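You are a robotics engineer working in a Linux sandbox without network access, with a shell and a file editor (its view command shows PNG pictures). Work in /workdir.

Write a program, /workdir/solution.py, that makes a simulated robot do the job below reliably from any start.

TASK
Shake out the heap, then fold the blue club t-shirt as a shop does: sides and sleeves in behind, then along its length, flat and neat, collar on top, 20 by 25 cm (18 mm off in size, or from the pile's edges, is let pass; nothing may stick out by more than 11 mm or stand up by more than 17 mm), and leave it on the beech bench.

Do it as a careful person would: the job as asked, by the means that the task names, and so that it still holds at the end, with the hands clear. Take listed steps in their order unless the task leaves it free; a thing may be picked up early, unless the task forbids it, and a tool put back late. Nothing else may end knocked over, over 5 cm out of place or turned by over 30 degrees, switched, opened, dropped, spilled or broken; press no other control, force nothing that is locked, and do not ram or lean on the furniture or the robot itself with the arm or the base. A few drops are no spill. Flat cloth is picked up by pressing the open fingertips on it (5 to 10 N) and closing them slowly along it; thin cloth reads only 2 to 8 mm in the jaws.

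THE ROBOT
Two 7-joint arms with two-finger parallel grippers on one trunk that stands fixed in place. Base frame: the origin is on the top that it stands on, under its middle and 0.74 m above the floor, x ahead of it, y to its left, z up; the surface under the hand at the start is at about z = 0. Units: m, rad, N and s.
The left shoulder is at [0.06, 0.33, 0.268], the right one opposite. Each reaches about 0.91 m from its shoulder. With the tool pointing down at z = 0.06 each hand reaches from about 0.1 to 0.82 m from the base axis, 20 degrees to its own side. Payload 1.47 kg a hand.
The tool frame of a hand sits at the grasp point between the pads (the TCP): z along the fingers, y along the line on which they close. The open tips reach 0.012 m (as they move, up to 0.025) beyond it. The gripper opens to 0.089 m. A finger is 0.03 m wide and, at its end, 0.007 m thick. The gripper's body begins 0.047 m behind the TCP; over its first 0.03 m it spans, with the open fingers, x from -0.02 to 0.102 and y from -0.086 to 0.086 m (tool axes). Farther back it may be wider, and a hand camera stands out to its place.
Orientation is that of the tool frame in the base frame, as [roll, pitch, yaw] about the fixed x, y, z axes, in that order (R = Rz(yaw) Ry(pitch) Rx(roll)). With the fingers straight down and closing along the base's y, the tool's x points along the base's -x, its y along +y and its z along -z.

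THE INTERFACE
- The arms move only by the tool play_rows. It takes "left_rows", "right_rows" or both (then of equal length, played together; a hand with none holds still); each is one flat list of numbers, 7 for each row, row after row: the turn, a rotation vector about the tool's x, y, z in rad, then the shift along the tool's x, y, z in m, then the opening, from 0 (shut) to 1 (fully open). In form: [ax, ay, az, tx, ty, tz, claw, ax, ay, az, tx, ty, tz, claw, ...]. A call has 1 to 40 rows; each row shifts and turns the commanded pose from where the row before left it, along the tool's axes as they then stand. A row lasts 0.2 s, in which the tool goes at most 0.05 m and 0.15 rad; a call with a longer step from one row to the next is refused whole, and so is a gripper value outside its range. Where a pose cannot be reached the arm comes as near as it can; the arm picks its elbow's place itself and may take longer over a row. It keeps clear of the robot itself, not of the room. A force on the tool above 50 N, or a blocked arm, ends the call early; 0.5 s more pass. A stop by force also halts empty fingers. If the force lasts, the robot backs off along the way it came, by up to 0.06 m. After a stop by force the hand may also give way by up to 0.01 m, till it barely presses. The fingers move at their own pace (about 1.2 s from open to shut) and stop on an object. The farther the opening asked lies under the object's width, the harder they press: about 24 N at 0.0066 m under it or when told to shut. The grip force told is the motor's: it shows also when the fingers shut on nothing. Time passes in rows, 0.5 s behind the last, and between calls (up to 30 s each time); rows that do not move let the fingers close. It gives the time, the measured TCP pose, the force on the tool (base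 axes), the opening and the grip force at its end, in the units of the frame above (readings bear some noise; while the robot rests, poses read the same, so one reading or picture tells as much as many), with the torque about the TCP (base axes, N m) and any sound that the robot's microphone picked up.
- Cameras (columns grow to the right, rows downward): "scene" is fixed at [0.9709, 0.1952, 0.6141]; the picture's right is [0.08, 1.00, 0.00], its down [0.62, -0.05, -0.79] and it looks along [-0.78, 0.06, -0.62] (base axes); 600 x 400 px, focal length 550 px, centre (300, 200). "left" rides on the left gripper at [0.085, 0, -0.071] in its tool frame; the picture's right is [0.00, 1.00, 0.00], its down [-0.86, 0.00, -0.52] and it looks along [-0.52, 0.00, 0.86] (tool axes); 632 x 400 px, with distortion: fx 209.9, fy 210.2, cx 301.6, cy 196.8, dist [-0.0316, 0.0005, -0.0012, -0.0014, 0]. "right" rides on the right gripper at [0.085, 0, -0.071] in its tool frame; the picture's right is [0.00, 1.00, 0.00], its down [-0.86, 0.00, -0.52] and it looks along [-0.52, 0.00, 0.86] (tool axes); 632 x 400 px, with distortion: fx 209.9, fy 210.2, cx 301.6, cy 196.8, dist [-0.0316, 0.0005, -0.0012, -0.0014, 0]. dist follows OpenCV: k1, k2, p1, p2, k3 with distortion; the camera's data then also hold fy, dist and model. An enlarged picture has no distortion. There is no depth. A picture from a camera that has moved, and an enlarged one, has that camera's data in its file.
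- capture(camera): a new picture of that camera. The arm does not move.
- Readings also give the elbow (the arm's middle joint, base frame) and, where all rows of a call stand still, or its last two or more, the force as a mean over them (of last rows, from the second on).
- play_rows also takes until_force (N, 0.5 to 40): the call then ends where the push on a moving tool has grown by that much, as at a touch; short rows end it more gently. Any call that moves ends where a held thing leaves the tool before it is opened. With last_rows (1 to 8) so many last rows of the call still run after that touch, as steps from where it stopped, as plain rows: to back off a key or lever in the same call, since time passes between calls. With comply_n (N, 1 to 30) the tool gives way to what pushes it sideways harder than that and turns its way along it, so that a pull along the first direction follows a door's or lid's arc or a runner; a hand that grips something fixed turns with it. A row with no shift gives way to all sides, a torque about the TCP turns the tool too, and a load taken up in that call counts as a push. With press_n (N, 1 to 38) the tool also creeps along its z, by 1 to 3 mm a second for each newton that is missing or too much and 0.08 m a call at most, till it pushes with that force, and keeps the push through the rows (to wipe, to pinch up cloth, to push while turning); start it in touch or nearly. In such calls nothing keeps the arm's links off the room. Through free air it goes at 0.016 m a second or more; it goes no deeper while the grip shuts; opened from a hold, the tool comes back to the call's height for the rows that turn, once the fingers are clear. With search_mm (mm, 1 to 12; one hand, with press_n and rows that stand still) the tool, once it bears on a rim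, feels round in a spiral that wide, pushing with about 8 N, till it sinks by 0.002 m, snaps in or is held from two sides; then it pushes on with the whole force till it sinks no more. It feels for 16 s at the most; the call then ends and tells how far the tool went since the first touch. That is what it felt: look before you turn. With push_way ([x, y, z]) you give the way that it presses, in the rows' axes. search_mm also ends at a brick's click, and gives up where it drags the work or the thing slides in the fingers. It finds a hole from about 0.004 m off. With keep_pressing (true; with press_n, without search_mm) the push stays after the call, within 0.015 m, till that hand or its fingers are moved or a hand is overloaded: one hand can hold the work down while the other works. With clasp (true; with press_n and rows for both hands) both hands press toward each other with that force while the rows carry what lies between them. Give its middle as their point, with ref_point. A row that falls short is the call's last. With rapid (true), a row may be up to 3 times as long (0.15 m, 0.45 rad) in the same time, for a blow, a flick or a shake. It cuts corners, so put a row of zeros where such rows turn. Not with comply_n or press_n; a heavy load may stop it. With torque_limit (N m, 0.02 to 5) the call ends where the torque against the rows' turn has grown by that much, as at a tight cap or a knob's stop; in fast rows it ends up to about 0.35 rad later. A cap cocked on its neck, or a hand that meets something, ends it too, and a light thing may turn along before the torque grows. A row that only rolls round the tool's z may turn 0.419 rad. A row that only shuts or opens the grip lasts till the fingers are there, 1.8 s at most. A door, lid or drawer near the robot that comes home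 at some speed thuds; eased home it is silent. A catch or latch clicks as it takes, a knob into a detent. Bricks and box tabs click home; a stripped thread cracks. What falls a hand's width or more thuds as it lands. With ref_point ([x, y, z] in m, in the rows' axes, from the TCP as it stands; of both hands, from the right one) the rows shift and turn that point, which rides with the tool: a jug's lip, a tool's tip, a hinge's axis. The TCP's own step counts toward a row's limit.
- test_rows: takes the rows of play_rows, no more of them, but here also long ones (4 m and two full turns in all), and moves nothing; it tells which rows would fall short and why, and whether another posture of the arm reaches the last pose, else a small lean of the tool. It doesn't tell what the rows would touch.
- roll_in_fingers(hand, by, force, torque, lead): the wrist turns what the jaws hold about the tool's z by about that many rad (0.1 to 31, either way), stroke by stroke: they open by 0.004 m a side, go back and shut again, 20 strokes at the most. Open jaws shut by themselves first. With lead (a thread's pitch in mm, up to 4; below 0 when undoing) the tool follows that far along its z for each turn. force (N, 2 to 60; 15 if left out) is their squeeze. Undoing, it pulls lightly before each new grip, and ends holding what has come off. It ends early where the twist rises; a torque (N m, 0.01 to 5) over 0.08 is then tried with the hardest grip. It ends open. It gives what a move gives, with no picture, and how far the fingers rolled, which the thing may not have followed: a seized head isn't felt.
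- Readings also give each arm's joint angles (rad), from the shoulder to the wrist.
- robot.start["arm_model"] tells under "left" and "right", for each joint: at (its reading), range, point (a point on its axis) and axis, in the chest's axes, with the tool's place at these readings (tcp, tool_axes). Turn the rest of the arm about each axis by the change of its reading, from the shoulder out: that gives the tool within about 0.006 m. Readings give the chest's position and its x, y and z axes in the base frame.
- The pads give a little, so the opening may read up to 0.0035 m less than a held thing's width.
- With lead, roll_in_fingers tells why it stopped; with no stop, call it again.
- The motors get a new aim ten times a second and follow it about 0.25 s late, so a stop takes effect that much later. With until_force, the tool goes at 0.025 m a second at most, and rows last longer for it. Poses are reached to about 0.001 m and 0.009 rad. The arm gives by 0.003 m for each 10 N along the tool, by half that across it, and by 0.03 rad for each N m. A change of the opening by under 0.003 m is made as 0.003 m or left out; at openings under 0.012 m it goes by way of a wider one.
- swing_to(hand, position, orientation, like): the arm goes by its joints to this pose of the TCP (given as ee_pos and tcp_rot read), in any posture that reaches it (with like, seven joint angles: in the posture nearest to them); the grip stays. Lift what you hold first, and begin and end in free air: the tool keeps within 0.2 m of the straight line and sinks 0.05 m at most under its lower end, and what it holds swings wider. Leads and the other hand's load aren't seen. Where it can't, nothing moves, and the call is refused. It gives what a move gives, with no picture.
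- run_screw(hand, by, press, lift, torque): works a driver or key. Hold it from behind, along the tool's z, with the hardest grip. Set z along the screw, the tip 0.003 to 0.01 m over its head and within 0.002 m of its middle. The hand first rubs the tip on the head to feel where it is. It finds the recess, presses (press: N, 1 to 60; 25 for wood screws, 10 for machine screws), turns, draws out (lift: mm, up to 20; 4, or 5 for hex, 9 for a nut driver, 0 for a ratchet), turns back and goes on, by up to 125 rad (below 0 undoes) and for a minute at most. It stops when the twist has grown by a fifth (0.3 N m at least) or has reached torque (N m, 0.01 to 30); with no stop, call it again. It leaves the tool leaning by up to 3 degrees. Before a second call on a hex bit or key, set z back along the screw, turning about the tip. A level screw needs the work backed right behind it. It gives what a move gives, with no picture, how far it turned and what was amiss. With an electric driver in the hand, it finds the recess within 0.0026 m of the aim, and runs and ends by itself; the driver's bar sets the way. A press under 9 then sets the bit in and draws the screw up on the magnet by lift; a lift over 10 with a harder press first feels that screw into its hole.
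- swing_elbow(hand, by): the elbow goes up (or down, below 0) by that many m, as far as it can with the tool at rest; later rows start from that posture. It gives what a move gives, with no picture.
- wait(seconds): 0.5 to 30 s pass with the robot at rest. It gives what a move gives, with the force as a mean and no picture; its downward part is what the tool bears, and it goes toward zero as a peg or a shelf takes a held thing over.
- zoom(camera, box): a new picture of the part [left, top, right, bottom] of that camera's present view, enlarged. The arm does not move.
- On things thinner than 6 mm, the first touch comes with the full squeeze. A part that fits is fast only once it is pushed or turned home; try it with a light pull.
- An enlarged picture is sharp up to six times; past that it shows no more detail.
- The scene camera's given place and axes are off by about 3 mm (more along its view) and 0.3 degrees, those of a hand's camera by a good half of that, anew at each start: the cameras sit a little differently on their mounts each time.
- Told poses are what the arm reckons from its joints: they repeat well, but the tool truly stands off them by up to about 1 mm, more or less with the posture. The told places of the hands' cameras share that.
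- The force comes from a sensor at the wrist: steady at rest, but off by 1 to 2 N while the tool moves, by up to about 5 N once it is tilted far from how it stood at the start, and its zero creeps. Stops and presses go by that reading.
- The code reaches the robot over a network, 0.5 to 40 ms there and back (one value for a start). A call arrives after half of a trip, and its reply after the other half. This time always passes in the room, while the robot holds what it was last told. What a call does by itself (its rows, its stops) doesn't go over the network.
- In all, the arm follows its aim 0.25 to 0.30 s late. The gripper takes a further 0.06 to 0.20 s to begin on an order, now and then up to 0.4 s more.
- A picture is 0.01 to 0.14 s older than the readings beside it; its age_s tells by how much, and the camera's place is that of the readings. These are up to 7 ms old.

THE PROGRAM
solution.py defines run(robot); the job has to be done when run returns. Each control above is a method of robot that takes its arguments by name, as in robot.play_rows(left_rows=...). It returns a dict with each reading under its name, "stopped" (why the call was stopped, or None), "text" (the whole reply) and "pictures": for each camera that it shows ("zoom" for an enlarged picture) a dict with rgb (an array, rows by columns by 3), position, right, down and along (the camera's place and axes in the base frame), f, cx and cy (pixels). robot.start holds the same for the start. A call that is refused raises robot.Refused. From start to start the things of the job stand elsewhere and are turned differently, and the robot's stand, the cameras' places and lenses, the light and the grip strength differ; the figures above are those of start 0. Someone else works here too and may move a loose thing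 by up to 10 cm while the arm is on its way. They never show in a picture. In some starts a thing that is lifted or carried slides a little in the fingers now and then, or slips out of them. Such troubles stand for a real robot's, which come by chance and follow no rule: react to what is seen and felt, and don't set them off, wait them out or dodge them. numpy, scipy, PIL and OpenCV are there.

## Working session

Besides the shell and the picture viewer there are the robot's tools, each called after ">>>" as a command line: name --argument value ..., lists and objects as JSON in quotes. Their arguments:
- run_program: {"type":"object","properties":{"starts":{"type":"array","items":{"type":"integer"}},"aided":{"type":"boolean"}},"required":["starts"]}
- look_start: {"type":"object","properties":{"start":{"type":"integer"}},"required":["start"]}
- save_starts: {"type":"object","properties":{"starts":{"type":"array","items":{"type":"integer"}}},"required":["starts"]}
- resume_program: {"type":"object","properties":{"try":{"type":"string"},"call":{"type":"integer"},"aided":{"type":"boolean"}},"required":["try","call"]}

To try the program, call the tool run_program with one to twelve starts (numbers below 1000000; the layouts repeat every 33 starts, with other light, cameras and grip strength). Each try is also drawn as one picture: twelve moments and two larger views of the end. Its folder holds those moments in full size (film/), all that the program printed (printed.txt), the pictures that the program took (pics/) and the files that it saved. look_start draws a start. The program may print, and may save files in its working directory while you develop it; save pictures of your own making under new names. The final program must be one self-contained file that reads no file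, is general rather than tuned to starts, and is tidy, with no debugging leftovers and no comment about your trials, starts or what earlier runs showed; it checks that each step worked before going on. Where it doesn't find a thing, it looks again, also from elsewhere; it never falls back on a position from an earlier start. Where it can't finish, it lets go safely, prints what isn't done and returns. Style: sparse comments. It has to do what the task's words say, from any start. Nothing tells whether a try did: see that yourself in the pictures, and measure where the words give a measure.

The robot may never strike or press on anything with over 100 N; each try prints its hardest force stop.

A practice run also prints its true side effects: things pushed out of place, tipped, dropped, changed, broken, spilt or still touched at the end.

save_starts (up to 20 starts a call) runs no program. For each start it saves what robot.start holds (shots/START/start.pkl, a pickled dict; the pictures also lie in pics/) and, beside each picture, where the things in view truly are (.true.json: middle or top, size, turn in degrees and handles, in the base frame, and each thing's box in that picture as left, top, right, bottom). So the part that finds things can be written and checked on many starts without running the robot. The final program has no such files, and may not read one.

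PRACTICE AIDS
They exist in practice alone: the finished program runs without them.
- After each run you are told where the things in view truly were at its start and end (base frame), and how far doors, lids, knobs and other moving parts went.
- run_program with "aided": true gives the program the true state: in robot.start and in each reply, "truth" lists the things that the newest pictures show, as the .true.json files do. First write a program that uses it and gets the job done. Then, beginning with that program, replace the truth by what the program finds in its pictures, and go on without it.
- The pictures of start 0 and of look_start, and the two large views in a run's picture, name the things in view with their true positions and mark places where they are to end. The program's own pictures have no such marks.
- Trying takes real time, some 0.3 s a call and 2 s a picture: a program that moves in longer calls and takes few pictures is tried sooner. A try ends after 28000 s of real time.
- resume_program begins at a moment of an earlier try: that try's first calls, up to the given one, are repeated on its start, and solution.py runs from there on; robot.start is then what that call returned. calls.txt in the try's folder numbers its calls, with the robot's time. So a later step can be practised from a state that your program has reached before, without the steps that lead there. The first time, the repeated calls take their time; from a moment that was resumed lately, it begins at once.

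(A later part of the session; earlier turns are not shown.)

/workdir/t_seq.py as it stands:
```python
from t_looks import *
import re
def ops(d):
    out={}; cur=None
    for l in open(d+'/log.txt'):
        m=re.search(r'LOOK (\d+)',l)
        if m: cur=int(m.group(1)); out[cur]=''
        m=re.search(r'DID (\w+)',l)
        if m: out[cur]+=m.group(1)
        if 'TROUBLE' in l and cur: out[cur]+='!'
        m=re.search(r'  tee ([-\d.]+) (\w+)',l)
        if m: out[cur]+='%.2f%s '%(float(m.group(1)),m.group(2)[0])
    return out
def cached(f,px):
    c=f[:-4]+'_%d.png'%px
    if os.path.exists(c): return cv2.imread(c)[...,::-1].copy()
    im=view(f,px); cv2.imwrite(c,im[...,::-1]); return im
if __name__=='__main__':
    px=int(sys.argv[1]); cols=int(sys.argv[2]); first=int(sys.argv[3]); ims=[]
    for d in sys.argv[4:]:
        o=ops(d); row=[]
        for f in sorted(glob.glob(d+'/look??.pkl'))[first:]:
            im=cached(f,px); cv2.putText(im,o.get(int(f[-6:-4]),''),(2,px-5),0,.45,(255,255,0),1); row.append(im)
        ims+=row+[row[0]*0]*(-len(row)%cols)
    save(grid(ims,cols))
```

```bash
cd /workdir && ls runs | head -80; ls runs/012_start9; sed -n 1,140p runs/012_start9/log.txt | cut -c1-260
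```

```text
002_start1
004_start0
005_start0
005_start13
005_start14
005_start9
006_start0
006_start1
006_start10
006_start14
006_start19
006_start2
006_start28
006_start29
006_start3
006_start31
006_start32
006_start8
007_start1
007_start12
007_start14
007_start19
007_start29
007_start3
007_start31
007_start32
008_start0
008_start1
008_start12
008_start13
008_start2
008_start3
008_start4
008_start5
008_start6
008_start7
008_start8
008_start9
009_start0
010_start1
011_start0
011_start1
011_start13
011_start2
012_start0
012_start1
012_start12
012_start13
012_start14
012_start2
012_start3
012_start4
012_start5
012_start6
012_start7
012_start9
013_start10
013_start11
013_start16
013_start18
013_start19
013_start20
013_start21
013_start23
013_start25
013_start26
013_start28
013_start32
calls.txt
film
film.png
log.txt
look01.pkl
look01_260.png
look02.pkl
look02_260.png
look03.pkl
look03_150.png
look03_260.png
look04.pkl
look04_150.png
look04_260.png
look05.pkl
look05_150.png
look05_260.png
look06.pkl
look06_150.png
look06_260.png
look07.pkl
look07_150.png
look07_260.png
look08.pkl
look08_150.png
look08_260.png
look09.pkl
look09_150.png
look09_260.png
look10.pkl
look10_150.png
look10_260.png
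look11.pkl
look11_150.png
look11_260.png
pics
printed.txt
solution.py
[0] variant {'wipe': 0.022}
[5]    swing 2.9 l [0.299, 0.15, 0.48, -0.001, 0.279, -0.002, 0.998] [0.6, -0.6, 0.1, 1.8, -0.1, 1.7, 0.7] 
[11]    swing 6.9 r [0.3, -0.149, 0.479, -0.004, 0.281, 0.0, 0.998] [0.6, -0.6, 0.1, 1.8, -0.1, 1.7, 0.7] 
[19]    swing 8.2 l [0.42, 0.27, 0.48, -0.002, 0.447, -0.003, 0.998] [0.2, -0.6, 0.0, 2.0, -0.1, 1.4, 0.2] 
[21]    swing 9.4 r [0.42, -0.27, 0.48, 0.005, 0.447, 0.006, 0.998] [0.2, -0.6, -0.0, 2.0, -0.1, 1.4, 0.2] 
[26] TUB 0.6085235 [0.332, -0.168] 154.0
[30]    swing 12.1 r [0.409, -0.42, 0.33, -0.25, 0.002, 0.0, 0.998] [-0.2, -0.4, -0.0, 2.1, -0.0, 1.5, 0.0] 
[32]    swing 13.4 l [0.472, 0.255, 0.51, -0.178, 0.247, -0.045, 0.998] [0.2, -0.2, -0.0, 1.5, -0.0, 1.7, 0.0] 
[36] LOOK 1 13.4 left area 0.031 [{}, {'top_z': 0.088, 'own_corners': [[0.453, 0.171, 0.002], [0.52, 0.22, 0.005], [0.574, 0.201, 0.001], [0.395, 0.213, 0.001]], 'lies_open': 0.17, 'neck': [0.549, 0.324, 0.009]}, {'centre': [0.331, -0.162, 0.043]}]
[38]   tub check 0.5415859 0.5415859 [0.0, 0.004]
[38]   option cone 0.18 0 [0.383, 0.192] None
[38]   option cone 0.18 0 [0.383, 0.192] None
[38]   option cone 0.158 0 [0.576, 0.297] None
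[38]   option cone 0.157 0 [0.563, 0.312] None
[38]   option cone 0.145 0 [0.59, 0.226] None
[38]   option cone 0.13 0 [0.576, 0.202] None
[39]   cone left [0.383, 0.192] [0.58, 0.105]
[44]    swing 16.5 r [0.285, -0.612, 0.33, -0.897, 0.002, -0.001, 0.998] [-0.9, -0.4, -0.0, 2.1, -0.0, 1.5, 0.0] 
[47]    swing 19.1 l [0.383, 0.192, 0.16, -2.227, 0.001, -0.001, 0.998] [0.7, -0.4, -0.3, 2.5, -0.1, 1.0, -1.7] 
[50]    play 20.6 1 {} l [0.384, 0.192, 0.16] 0.044 [-0.1, 0.1, 0.3] [0.7, -0.4, -0.3, 2.5, -0.1, 1.0, -1.7] 0.03 
[72]    play 22.1 4 {} l [0.382, 0.193, 0.008] 0.044 [-0.4, 0.1, -0.1] [0.7, 0.0, -0.3, 2.7, 0.0, 0.4, -1.8] 0.12 
[133]    play 24.3 5 {'press_n': 7} l [0.391, 0.196, 0.002] 0.006 [1.5, -1.8, 9.5] [0.7, 0.1, -0.3, 2.7, 0.1, 0.4, -1.9] 0.12 
[292]    play 28.8 19 {'rapid': True} l [0.52, 0.56, 0.587] 0.005 [0.7, 0.2, 0.8] [0.3, -0.0, -0.7, 1.1, -0.1, 1.5, -1.9] 0.1 
[400]    play 32.3 14 {'rapid': True} l [0.581, 0.106, 0.014] 0.005 [-0.4, 0.2, -0.3] [0.7, 0.6, -0.3, 1.8, 0.2, 0.8, -1.2] 0.23 
[436]    play 35.0 8 {} l [0.581, 0.107, 0.16] 0.044 [-0.4, -0.1, -0.3] [0.7, 0.4, -0.3, 1.7, 0.1, 1.1, -1.1] 0.19 
[436] DID cone 35.0
[440]    swing 37.2 r [0.41, -0.419, 0.331, -0.251, 0.0, 0.002, 0.998] [-0.2, -0.4, -0.0, 2.1, 0.0, 1.5, 0.0] 
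[444]    swing 39.3 l [0.517, 0.351, 0.51, 0.044, 0.255, 0.015, 0.5] [-0.0, -0.1, -0.0, 1.3, -0.0, 1.7, -0.0] 
[447]    play 40.6 1 {} l [0.518, 0.351, 0.51] 0.089 [0.2, 0.0, 0.6] [-0.0, -0.1, -0.0, 1.3, -0.0, 1.7, 0.0] 0.08 
[451] LOOK 2 40.6 left area 0.057 [{}, {'top_z': 0.063, 'own_corners': [[0.478, 0.392, 0.011], [0.617, 0.453, 0.001], [0.5, 0.468, 0.005], [0.574, 0.131, 0.012]], 'lies_open': 0.32, 'neck': [0.498, 0.364, 0.024]}, {'centre': [0.331, -0.162, 0.043]}]
[453]   tub check 0.44958532 0.44958532 [0.0, 0.004]
[453]   option cone 0.169 0 [0.639, 0.487] None
[453]   option cone 0.166 0 [0.493, 0.463] None
[453]   option cone 0.144 0 [0.537, 0.456] None
[453]   option cone 0.12 0 [0.499, 0.372] None
[453]   option cone 0.104 0 [0.63, 0.256] None
[453]   option cone 0.103 0 [0.617, 0.217] None
[453]   cone left [0.639, 0.487] [0.58, 0.105]
[458]    swing 43.8 r [0.284, -0.612, 0.33, -0.902, 0.001, -0.003, 0.998] [-0.9, -0.4, -0.0, 2.1, -0.0, 1.5, 0.0] 
[464]    swing 46.9 l [0.64, 0.487, 0.16, -1.853, 0.003, -0.001, 1.0] [-0.3, 0.5, 0.0, 1.5, -0.0, 1.1, -2.1] 
[468]    play 48.4 1 {} l [0.639, 0.487, 0.16] 0.044 [-0.3, -0.2, 0.1] [-0.3, 0.5, 0.0, 1.5, -0.0, 1.1, -2.1] 0.23 
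[479]    play 49.7 4 {} l [0.639, 0.487, 0.008] 0.044 [-0.3, -0.2, 0.6] [-0.3, 0.7, 0.0, 1.7, -0.0, 0.8, -2.1] 0.28 
[547]    play 52.0 5 {'press_n': 7} l [0.639, 0.481, 0.003] 0.007 [-2.3, 1.1, 9.0] [-0.3, 0.7, 0.0, 1.7, -0.0, 0.8, -2.1] 0.28 
[681]    play 56.4 18 {'rapid': True} l [0.52, 0.563, 0.584] 0.006 [0.7, 0.0, 0.5] [-0.3, -0.0, -0.1, 1.1, -0.0, 1.5, -1.9] 0.1 
[789]    play 59.8 14 {'rapid': True} l [0.58, 0.105, 0.016] 0.006 [-0.4, 0.7, 1.6] [0.2, 0.6, 0.2, 1.8, -0.2, 0.8, -0.9] 0.26 
[864]    play 63.5 8 {} l [0.579, 0.105, 0.159] 0.044 [-0.2, 0.1, 0.1] [0.2, 0.4, 0.3, 1.7, -0.1, 1.1, -1.0] 0.21 
[864] DID cone 63.5
[868]    swing 65.7 r [0.409, -0.419, 0.33, -0.253, -0.002, 0.002, 0.998] [-0.2, -0.4, -0.0, 2.1, -0.0, 1.5, 0.0] 
[873]    swing 68.3 l [0.518, 0.351, 0.509, 0.042, 0.255, 0.012, 0.5] [-0.1, -0.1, 0.0, 1.3, 0.0, 1.7, -0.0] 
[876]    play 70.5 1 {} l [0.518, 0.352, 0.511] 0.089 [0.0, 0.1, 0.4] [-0.1, -0.1, 0.0, 1.3, 0.0, 1.7, -0.0] 0.08 
[880] LOOK 3 70.5 left area 0.06 [{}, {'top_z': 0.056, 'own_corners': [[0.523, 0.35, 0.024], [0.554, 0.109, 0.022], [0.531, 0.275, 0.048], [0.582, 0.414, 0.006]], 'lies_open': 0.33, 'neck': [0.468, 0.317, 0.004]}, {'centre': [0.331, -0.162, 0.043]}]
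[882]   tub check 0.44359216 0.44359216 [0.0, 0.004]
[882]   option cone 0.176 0 [0.573, 0.418] None
[882]   option cone 0.163 0 [0.619, 0.403] None
[882]   option cone 0.144 0 [0.679, 0.342] None
[882]   option cone 0.136 0 [0.468, 0.322] None
[882]   option cone 0.129 0 [0.451, 0.304] None
[882]   option cone 0.128 0 [0.529, 0.329] None
[882]   cone left [0.573, 0.418] [0.58, 0.105]
[885]    swing 73.0 r [0.284, -0.613, 0.33, -0.899, 0.002, -0.001, 0.998] [-0.9, -0.4, -0.0, 2.1, -0.0, 1.5, 0.0] 
[889]    swing 75.1 l [0.573, 0.418, 0.159, -1.084, -0.001, -0.001, 1.0] [-0.1, 0.2, -0.0, 1.9, 0.0, 1.0, -1.3] 
[892]    play 76.6 1 {} l [0.573, 0.418, 0.16] 0.044 [-0.2, -0.2, 0.0] [-0.1, 0.2, -0.0, 1.9, 0.0, 1.0, -1.3] 0.17 
[902]    play 77.9 4 {} l [0.573, 0.418, 0.009] 0.044 [0.0, -0.2, 0.6] [-0.2, 0.5, -0.0, 2.0, 0.0, 0.6, -1.3] 0.23 
[957]    play 80.1 5 {'press_n': 7} l [0.58, 0.413, 0.003] 0.005 [1.0, 1.2, 7.3] [-0.1, 0.5, -0.0, 2.0, 0.0, 0.6, -1.2] 0.24 
[1065]    play 84.7 18 {'rapid': True} l [0.525, 0.563, 0.586] 0.004 [0.6, 0.0, 0.7] [-0.2, -0.0, -0.2, 1.1, -0.0, 1.5, -1.9] 0.1 
[1138]    play 88.0 14 {'rapid': True} l [0.578, 0.105, 0.016] 0.004 [0.1, 0.4, 0.9] [0.3, 0.6, 0.1, 1.8, -0.1, 0.7, -1.0] 0.25 
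[1180]    play 91.6 8 {} l [0.578, 0.105, 0.159] 0.044 [-0.1, 0.0, 0.3] [0.3, 0.4, 0.2, 1.7, -0.1, 1.1, -1.0] 0.2 
[1180] DID cone 91.6
[1184]    swing 93.0 r [0.41, -0.419, 0.33, -0.251, -0.0, -0.002, 0.998] [-0.3, -0.4, 0.0, 2.1, 0.0, 1.5, -0.0] 
[1188]    swing 95.6 l [0.518, 0.351, 0.509, 0.047, 0.251, 0.013, 0.5] [0.1, -0.1, -0.1, 1.3, -0.0, 1.7, 0.0] 
[1190]    play 97.9 1 {} l [0.518, 0.352, 0.51] 0.089 [0.2, 0.0, 0.5] [0.1, -0.1, -0.1, 1.3, -0.0, 1.7, 0.0] 0.08 
[1194] LOOK 4 97.9 left area 0.059 [{}, {'top_z': 0.063, 'own_corners': [[0.473, 0.307, 0.002], [0.581, 0.478, 0.005], [0.466, 0.434, 0.014], [0.582, 0.065, 0.025]], 'lies_open': 0.33, 'neck': [0.548, 0.302, 0.035]}, {'centre': [0.331, -0.162, 0.043]}]
[1196]   tub check 0.4422058 0.4422058 [0.0, 0.004]
[1196]   option cone 0.164 0 [0.586, 0.475] None
[1196]   option cone 0.154 0 [0.452, 0.408] None
[1196]   option cone 0.148 0 [0.468, 0.419] None
[1196]   option cone 0.101 0 [0.59, 0.051] None
[1196]   option cone 0.101 0 [0.59, 0.051] None
[1196]   option cone 0.1 0 [0.603, 0.152] None
[1197]   cone left [0.586, 0.475] [0.58, 0.105]
[1200]    swing 101.0 r [0.285, -0.611, 0.33, -0.899, 0.004, -0.002, 0.998] [-0.9, -0.4, -0.0, 2.1, -0.0, 1.5, 0.0] 
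[1202]    swing 102.5 l [0.586, 0.475, 0.16, 0.899, -0.0, 0.0, 1.0] [-0.2, 0.3, -0.0, 1.8, 0.0, 1.1, 0.6] 
[1204]    play 103.8 1 {} l [0.586, 0.475, 0.16] 0.044 [-0.4, -0.2, 0.2] [-0.2, 0.3, -0.0, 1.8, 0.0, 1.1, 0.6] 0.19 
[1212]    play 105.1 4 {} l [0.588, 0.474, 0.009] 0.044 [-0.7, -0.2, 0.5] [-0.2, 0.5, -0.0, 1.9, 0.0, 0.7, 0.6] 0.25 
[1265]    play 107.6 5 {'press_n': 7} l [0.584, 0.468, 0.005] 0.009 [-0.6, -0.8, 6.9] [-0.2, 0.5, -0.0, 2.0, 0.0, 0.7, 0.6] 0.25 
[1387]    play 111.9 18 {'rapid': True} l [0.521, 0.562, 0.586] 0.008 [0.6, 0.0, 0.6] [-0.3, -0.0, -0.2, 1.1, -0.0, 1.5, 1.2] 0.1 
[1489]    play 115.4 14 {'rapid': True} l [0.581, 0.104, 0.016] 0.008 [-0.3, 0.6, 1.1] [0.3, 0.6, 0.2, 1.8, -0.1, 0.7, 2.2] 0.25 
[1541]    play 118.3 8 {} l [0.581, 0.104, 0.161] 0.044 [0.0, -0.1, 0.3] [0.2, 0.4, 0.2, 1.7, -0.1, 1.1, 2.2] 0.21 
[1541] DID cone 118.3
[1544]    swing 119.7 r [0.41, -0.418, 0.329, -0.251, -0.0, -0.002, 0.998] [-0.2, -0.4, -0.0, 2.1, -0.0, 1.5, 0.0] 
[1549]    swing 122.8 l [0.517, 0.352, 0.51, 0.049, 0.253, 0.016, 0.5] [-0.1, -0.1, 0.1, 1.3, 0.0, 1.7, -0.0] 
[1551]    play 124.3 1 {} l [0.518, 0.351, 0.51] 0.088 [0.0, -0.1, 0.4] [-0.1, -0.1, 0.1, 1.3, 0.0, 1.7, -0.0] 0.08 
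[1554] LOOK 5 124.3 left area 0.062 [{}, {'top_z': 0.052, 'own_corners': [[0.606, 0.365, 0.017], [0.576, 0.107, 0.022], [0.46, 0.33, 0.026], [0.592, 0.468, 0.009]], 'lies_open': 0.34, 'neck': [0.522, 0.407, 0.013]}, {'centre': [0.331, -0.162, 0.043]}]
[1556]   tub check 0.44556516 0.44556516 [0.0, 0.004]
[1558]   tee 0.585 False 0.0
[1558]   option cone 0.18 0 [0.597, 0.472] None
[1558]   option cone 0.143 0 [0.627, 0.425] None
[1558]   option cone 0.128 0 [0.469, 0.361] None
[1558]   option cone 0.125 0 [0.647, 0.365] None
[1558]   option cone 0.122 0 [0.461, 0.324] None
[1558]   option top 0.111 0.068 [0.624, 0.429] [-0.1, 0.451] [0.64, 0.194] [0.135, 0.44]
[1558]   cone left [0.597, 0.472] [0.58, 0.105]
[1564]    swing 129.0 r [0.284, -0.613, 0.33, -0.9, 0.0, 0.003, 0.998] [-0.9, -0.4, -0.0, 2.1, -0.0, 1.5, 0.0] 
[1569]    swing 132.0 l [0.597, 0.472, 0.16, -1.794, 0.002, -0.0, 1.0] [-0.3, 0.3, 0.0, 1.8, -0.0, 1.1, -2.1] 
[1572]    play 133.3 1 {} l [0.597, 0.472, 0.16] 0.044 [-0.2, -0.1, 0.2] [-0.3, 0.3, 0.0, 1.8, -0.0, 1.1, -2.1] 0.2 
[1580]    play 134.6 4 {} l [0.597, 0.472, 0.009] 0.044 [0.2, 0.0, 0.6] [-0.3, 0.5, 0.0, 1.9, -0.0, 0.7, -2.0] 0.25 
[1620]    play 136.9 5 {'press_n': 7} l [0.598, 0.466, 0.002] 0.012 [-1.6, -0.2, 9.1] [-0.3, 0.6, 0.0, 1.9, -0.0, 0.7, -2.0] 0.25 
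[1714]    play 141.4 18 {'rapid': True} l [0.518, 0.561, 0.585] 0.006 [0.5, -0.1, 0.4] [-0.3, -0.1, -0.2, 1.2, -0.0, 1.5, -1.9] 0.09 
[1790]    play 144.9 14 {'rapid': True} l [0.579, 0.102, 0.017] 0.005 [-0.4, 0.1, 0.1] [0.2, 0.6, 0.2, 1.8, -0.2, 0.8, -0.9] 0.26 
[1827]    play 147.6 8 {} l [0.58, 0.103, 0.16] 0.044 [-0.2, -0.1, -0.1] [0.2, 0.4, 0.3, 1.7, -0.1, 1.1, -1.0] 0.21 
[1827] DID cone 147.6
[1836]    swing 149.8 r [0.408, -0.42, 0.33, -0.251, -0.004, 0.0, 0.998] [-0.2, -0.4, -0.0, 2.1, -0.0, 1.5, 0.0] 
[1840]    swing 151.7 l [0.517, 0.352, 0.51, 0.045, 0.251, 0.01, 0.5] [-0.0, -0.1, -0.0, 1.3, 0.0, 1.7, -0.0] 
[1842]    play 153.2 1 {} l [0.518, 0.351, 0.51] 0.089 [0.2, -0.2, 0.8] [-0.0, -0.1, -0.0, 1.3, 0.0, 1.7, 0.0] 0.08 
[1845] LOOK 6 153.2 left area 0.065 [{}, {'top_z': 0.067, 'own_corners': [[0.557, 0.283, 0.01], [0.523, 0.539, 0.002], [0.499, 0.45, 0.001], [0.585, 0.087, 0.036]], 'lies_open': 0.36, 'neck': [0.487, 0.282, 0.002]}, {'centre': [0.331, -0.162, 0.043]}]
[1847]   tub check 0.44559628 0.44559628 [0.0, 0.004]
[1849]   tee 0.671 True 0.536
[1849]   fold line 1 [0.0, 0.0, 0.666] 0.0 0.93
[1849]   fold line -1 [0.0, 0.0, 0.783] 0.0 0.971
[1850]   option blind 0.371 0.0 [0.519, 0.523] None [0.584, 0.083] None
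[1850]   option top 0.201 0.063 [0.622, 0.372] [-0.1, 0.451] [0.618, 0.172] [0.1, 0.451]
[1850]   option top 0.199 0.07 [0.61, 0.407] [-0.135, 0.44] [0.618, 0.172] [0.1, 0.451]
[1850]   option cone 0.179 0 [0.519, 0.523] None
[1850]   option cone 0.148 0 [0.495, 0.488] None
[1850]   option cone 0.133 0 [0.478, 0.436] None
[1850]   carry blind 0.0 [0.565, 0.195] [-0.991, 0.131] [0.131, 0.991]
[1858]    swing 159.1 l [0.519, 0.523, 0.16, 1.779, 0.0, -0.003, 1.0] [-0.4, 0.1, -0.0, 2.0, 0.0, 1.0, 1.4] 
[1863]    swing 162.0 r [0.585, 0.081, 0.16, 1.936, -0.001, -0.0, 0.998] [0.7, 0.8, 0.0, 1.1, -0.0, 1.3, -1.3] 
[1866]    play 164.3 1 {} l [0.52, 0.523, 0.16] 0.045 [-0.3, -0.2, 0.4] [-0.4, 0.1, -0.0, 2.0, 0.0, 1.0, 1.4] 0.14 r [0.584, 0.082, 0.16] 0.044 [0.3, -0.1, 0.1] [0.7, 0.8, 0.0, 1.1, -0.0, 1.3, -1.3] 0.25 
[1875]    play 165.6 4 {} l [0.519, 0.524, 0.008] 0.045 [-0.1, -0.2, 0.5] [-0.4, 0.4, -0.0, 2.1, 0.0, 0.6, 1.4] 0.21 r [0.584, 0.083, 0.008] 0.044 [0.1, -0.2, 0.4] [0.6, 0.9, 0.0, 1.2, -0.0, 1.0, -1.3] 0.27 
[1922]    play 168.0 5 {'press_n': 7} l [0.522, 0.517, 0.002] 0.005 [-1.5, 0.4, 8.3] [-0.3, 0.4, -0.0, 2.1, 0.0, 0.6, 1.4] 0.22 r [0.584, 0.091, 0.004] 0.008 [-0.8, -0.3, 8.1] [0.7, 0.9, 0.0, 1.2, -0.0, 1.0, -1.2] 0.27 
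[1971]    play 170.3 9 {'rapid': True} l [0.396, 0.434, 0.432] 0.004 [-0.6, -0.7, -0.5] [-0.3, -0.3, -0.0, 1.7, -0.0, 1.8, 1.2] 0.02 r [0.341, 0.009, 0.432] 0.008 [0.2, -0.4, -0.8] [0.7, -0.0, 0.2, 1.4, 0.0, 1.8, -0.8] 0.09 
[2026]    play 173.2 12 {'until_force': 2.5} l [0.404, 0.48, 0.432] 0.004 [-0.5, -2.1, -0.1] [-0.3, -0.3, -0.1, 1.6, -0.0, 1.8, 1.1] 0.04 r [0.334, -0.035, 0.433] 0.008 [0.3, 1.9, -0.6] [0.7, -0.2, 0.1, 1.5, 0.0, 1.8, -0.9] 0.06 stopped in row 12 (right hand):
[2026]   taut 0.475 0.445 0.52
[2082]    play 175.7 10 {'rapid': True} l [0.4, 0.471, 0.438] 0.004 [-0.6, -1.3, 0.0] [-0.3, -0.3, -0.1, 1.6, -0.0, 1.8, 1.1] 0.03 r [0.335, -0.029, 0.437] 0.008 [0.5, 0.9, -0.5] [0.7, -0.1, 0.1, 1.5, 0.0, 1.8, -0.8] 0.06 
[2165]    play 179.6 17 {} l [0.596, 0.445, 0.012] 0.004 [-0.4, -1.3, 0.2] [-0.2, 0.5, -0.0, 1.9, 0.0, 0.7, 1.3] 0.25 r [0.533, -0.053, 0.015] 0.008 [0.1, 0.8, 0.4] [0.5, 0.5, 0.0, 1.9, -0.0, 0.7, -1.1] 0.23 
[2215]    play 183.3 8 {} l [0.595, 0.446, 0.159] 0.044 [-0.5, -0.2, 0.3] [-0.2, 0.3, -0.0, 1.8, 0.0, 1.1, 1.3] 0.19 r [0.532, -0.054, 0.159] 0.044 [-0.2, -0.2, 0.0] [0.5, 0.3, 0.0, 1.8, -0.0, 1.1, -1.1] 0.18 
[2215] DID blind 183.3
[2219]    swing 186.1 r [0.409, -0.419, 0.329, -0.251, -0.004, -0.001, 0.5] [-0.2, -0.4, -0.0, 2.1, -0.0, 1.5, 0.0] 
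[2223]    swing 188.2 l [0.382, 0.22, 0.509, -0.328, 0.205, -0.068, 0.5] [0.3, -0.4, 0.0, 1.6, 0.0, 1.7, -0.0] 
```

```bash
cd /workdir && python3 t_seq.py 150 12 2 runs/012_start0 runs/012_start9 runs/012_start1 runs/012_start4 runs/012_start14 runs/012_start5 && python3 -c "
from PIL import Image; print(Image.open('pics/m.png').size)"; grep -n "def blind_holds" -A45 old/src_012/c_hold.py; grep -n "def known_holds" -A40 old/src_012/c_hold.py
```

```text
(1800, 900)
172:def blind_holds(shape, held):
173-    """Holds for a shirt that is not yet recognised; held tells where the hands last let it go."""
174-    corners = shape.corners
175-    if len(held) == 2:
176-        across = perp(unit(held[0] - held[1]))
177-        depth = [abs(dot(c.xy - held[0], across)) for c in corners]
178-    else:
179-        depth = [norm(c.xy - (held[0] if held else shape.middle)) for c in corners]
180-    fresh = [(d / max(depth)) ** 3 * np.interp(c.turn, (0.6, 1.5), (0.7, 1)) for c, d in zip(corners, depth)]
181-    found = [(0.1 + 0.08 * f, "cone", corner_grip(c), None) for c, f in zip(corners, fresh)]
182-    ends = [(min(corners, key=lambda c: norm(c.xy - xy)), 0.75) for xy in held]
183-    for (a, first), (b, second) in itertools.combinations([*zip(corners, fresh), *ends], 2):
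184-        span = norm(a.xy - b.xy)
185-        if len(held) == 1:
186-            worth = 0.55 * np.interp(span, (0.41, 0.49), (0, 1))
187-        else:
188-            worth = 0.4 * np.interp(span, (0.16, 0.28, 0.38, 0.5), (0, 1, 1, 0.8)) * np.interp(max(depth), (0.1, 0.17), (0, 1))
189-        again = len(held) == 2 and all(norm(np.array(held) - c.xy).min() < 0.07 for c in (a, b))
190-        if held and not again and worth * first * second > 0.1:
191-            found.append((worth * first * second, "blind", corner_grip(a), corner_grip(b)))
192-    return found
137:def known_holds(shape, tee):
138-    """Holds by parts of the shirt that lie open, as (worth, name, grip, grip)."""
139-    def best(anchors, shares):
140-        return sorted(((share * sure, grip) for (sure, grip), share in zip(anchors, shares)), key=lambda a: -a[0])[:2]
141-
142-    def pairs(name, worth, first, second):
143-        return [(worth * (min(a[0], b[0]) + 0.1 * (a[0] + b[0])), name, a[1], b[1]) for a in first for b in second]
144-
145-    found, hems, tops = [], [], []
146-    for s in (1, -1):
147-        hem = [edge_anchor(shape, tee, np.array([s * u, 0])) for u in (0.075, 0.1, 0.125, 0.15)]
148-        top = [edge_anchor(shape, tee, top_edge(s * u)) for u in (0.075, 0.1, 0.135, 0.18)]
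149-        hem.append(corner_anchor(shape, tee, HEM * [s, 1]))
150-        top.append(corner_anchor(shape, tee, SLEEVE * [s, 1]))
151-        found += pairs("side", 1, best(hem, (0.8, 1, 0.97, 0.9, 0.8)), best(top, (0.8, 1, 0.95, 0.7, 0.35)))
152-        hems.append(best(hem, (0.6, 0.7, 0.85, 1, 0.85)))
153-        tops.append(best(top, (0.8, 1, 0.9, 0.7, 0.7)))
154-    found += pairs("hem", 0.65, *hems) + pairs("top", 0.5, *tops)
155-    return [hold for hold in found if hold[0] > 0.25]
156-
157-
158-def fold_lines(shape, tee):
159-    """Pinches at the ends of each fold line beside which the shirt lies flat and square."""
160-    u, v = TEE_RING.T
161-    for s in (1, -1):
162-        stretches = ((v < 0.002) & (s * u > -0.03), (np.abs(s * u - HEM[0]) < 0.002) & (v < 0.27),
163-                     (v > 0.43) & (s * u > 0) & (s * u < 0.18))
164-        snug = tee.snug(shape, np.any(stretches, 0), (0.015, 0.01, 0.008, 0.008))
165-        fits = [snug.match(shape, part, 0.008)[0].mean() for part in stretches]
166-        ends = [edge_anchor(shape, snug, p * [s, 1]) for p in (HEM_EDGE, TOP_EDGE)]
167-        note("  fold line", s, np.array(fits), ends[0][0], ends[1][0])  # dev
168-        if min(fits) > 0.55 and min(ends[0][0], ends[1][0]) > 0.8:
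169-            yield 1 + np.mean(fits), "sides", ends[0][1], ends[1][1]
170-
171-
172-def blind_holds(shape, held):
173-    """Holds for a shirt that is not yet recognised; held tells where the hands last let it go."""
174-    corners = shape.corners
175-    if len(held) == 2:
176-        across = perp(unit(held[0] - held[1]))
177-        depth = [abs(dot(c.xy - held[0], across)) for c in corners]
```

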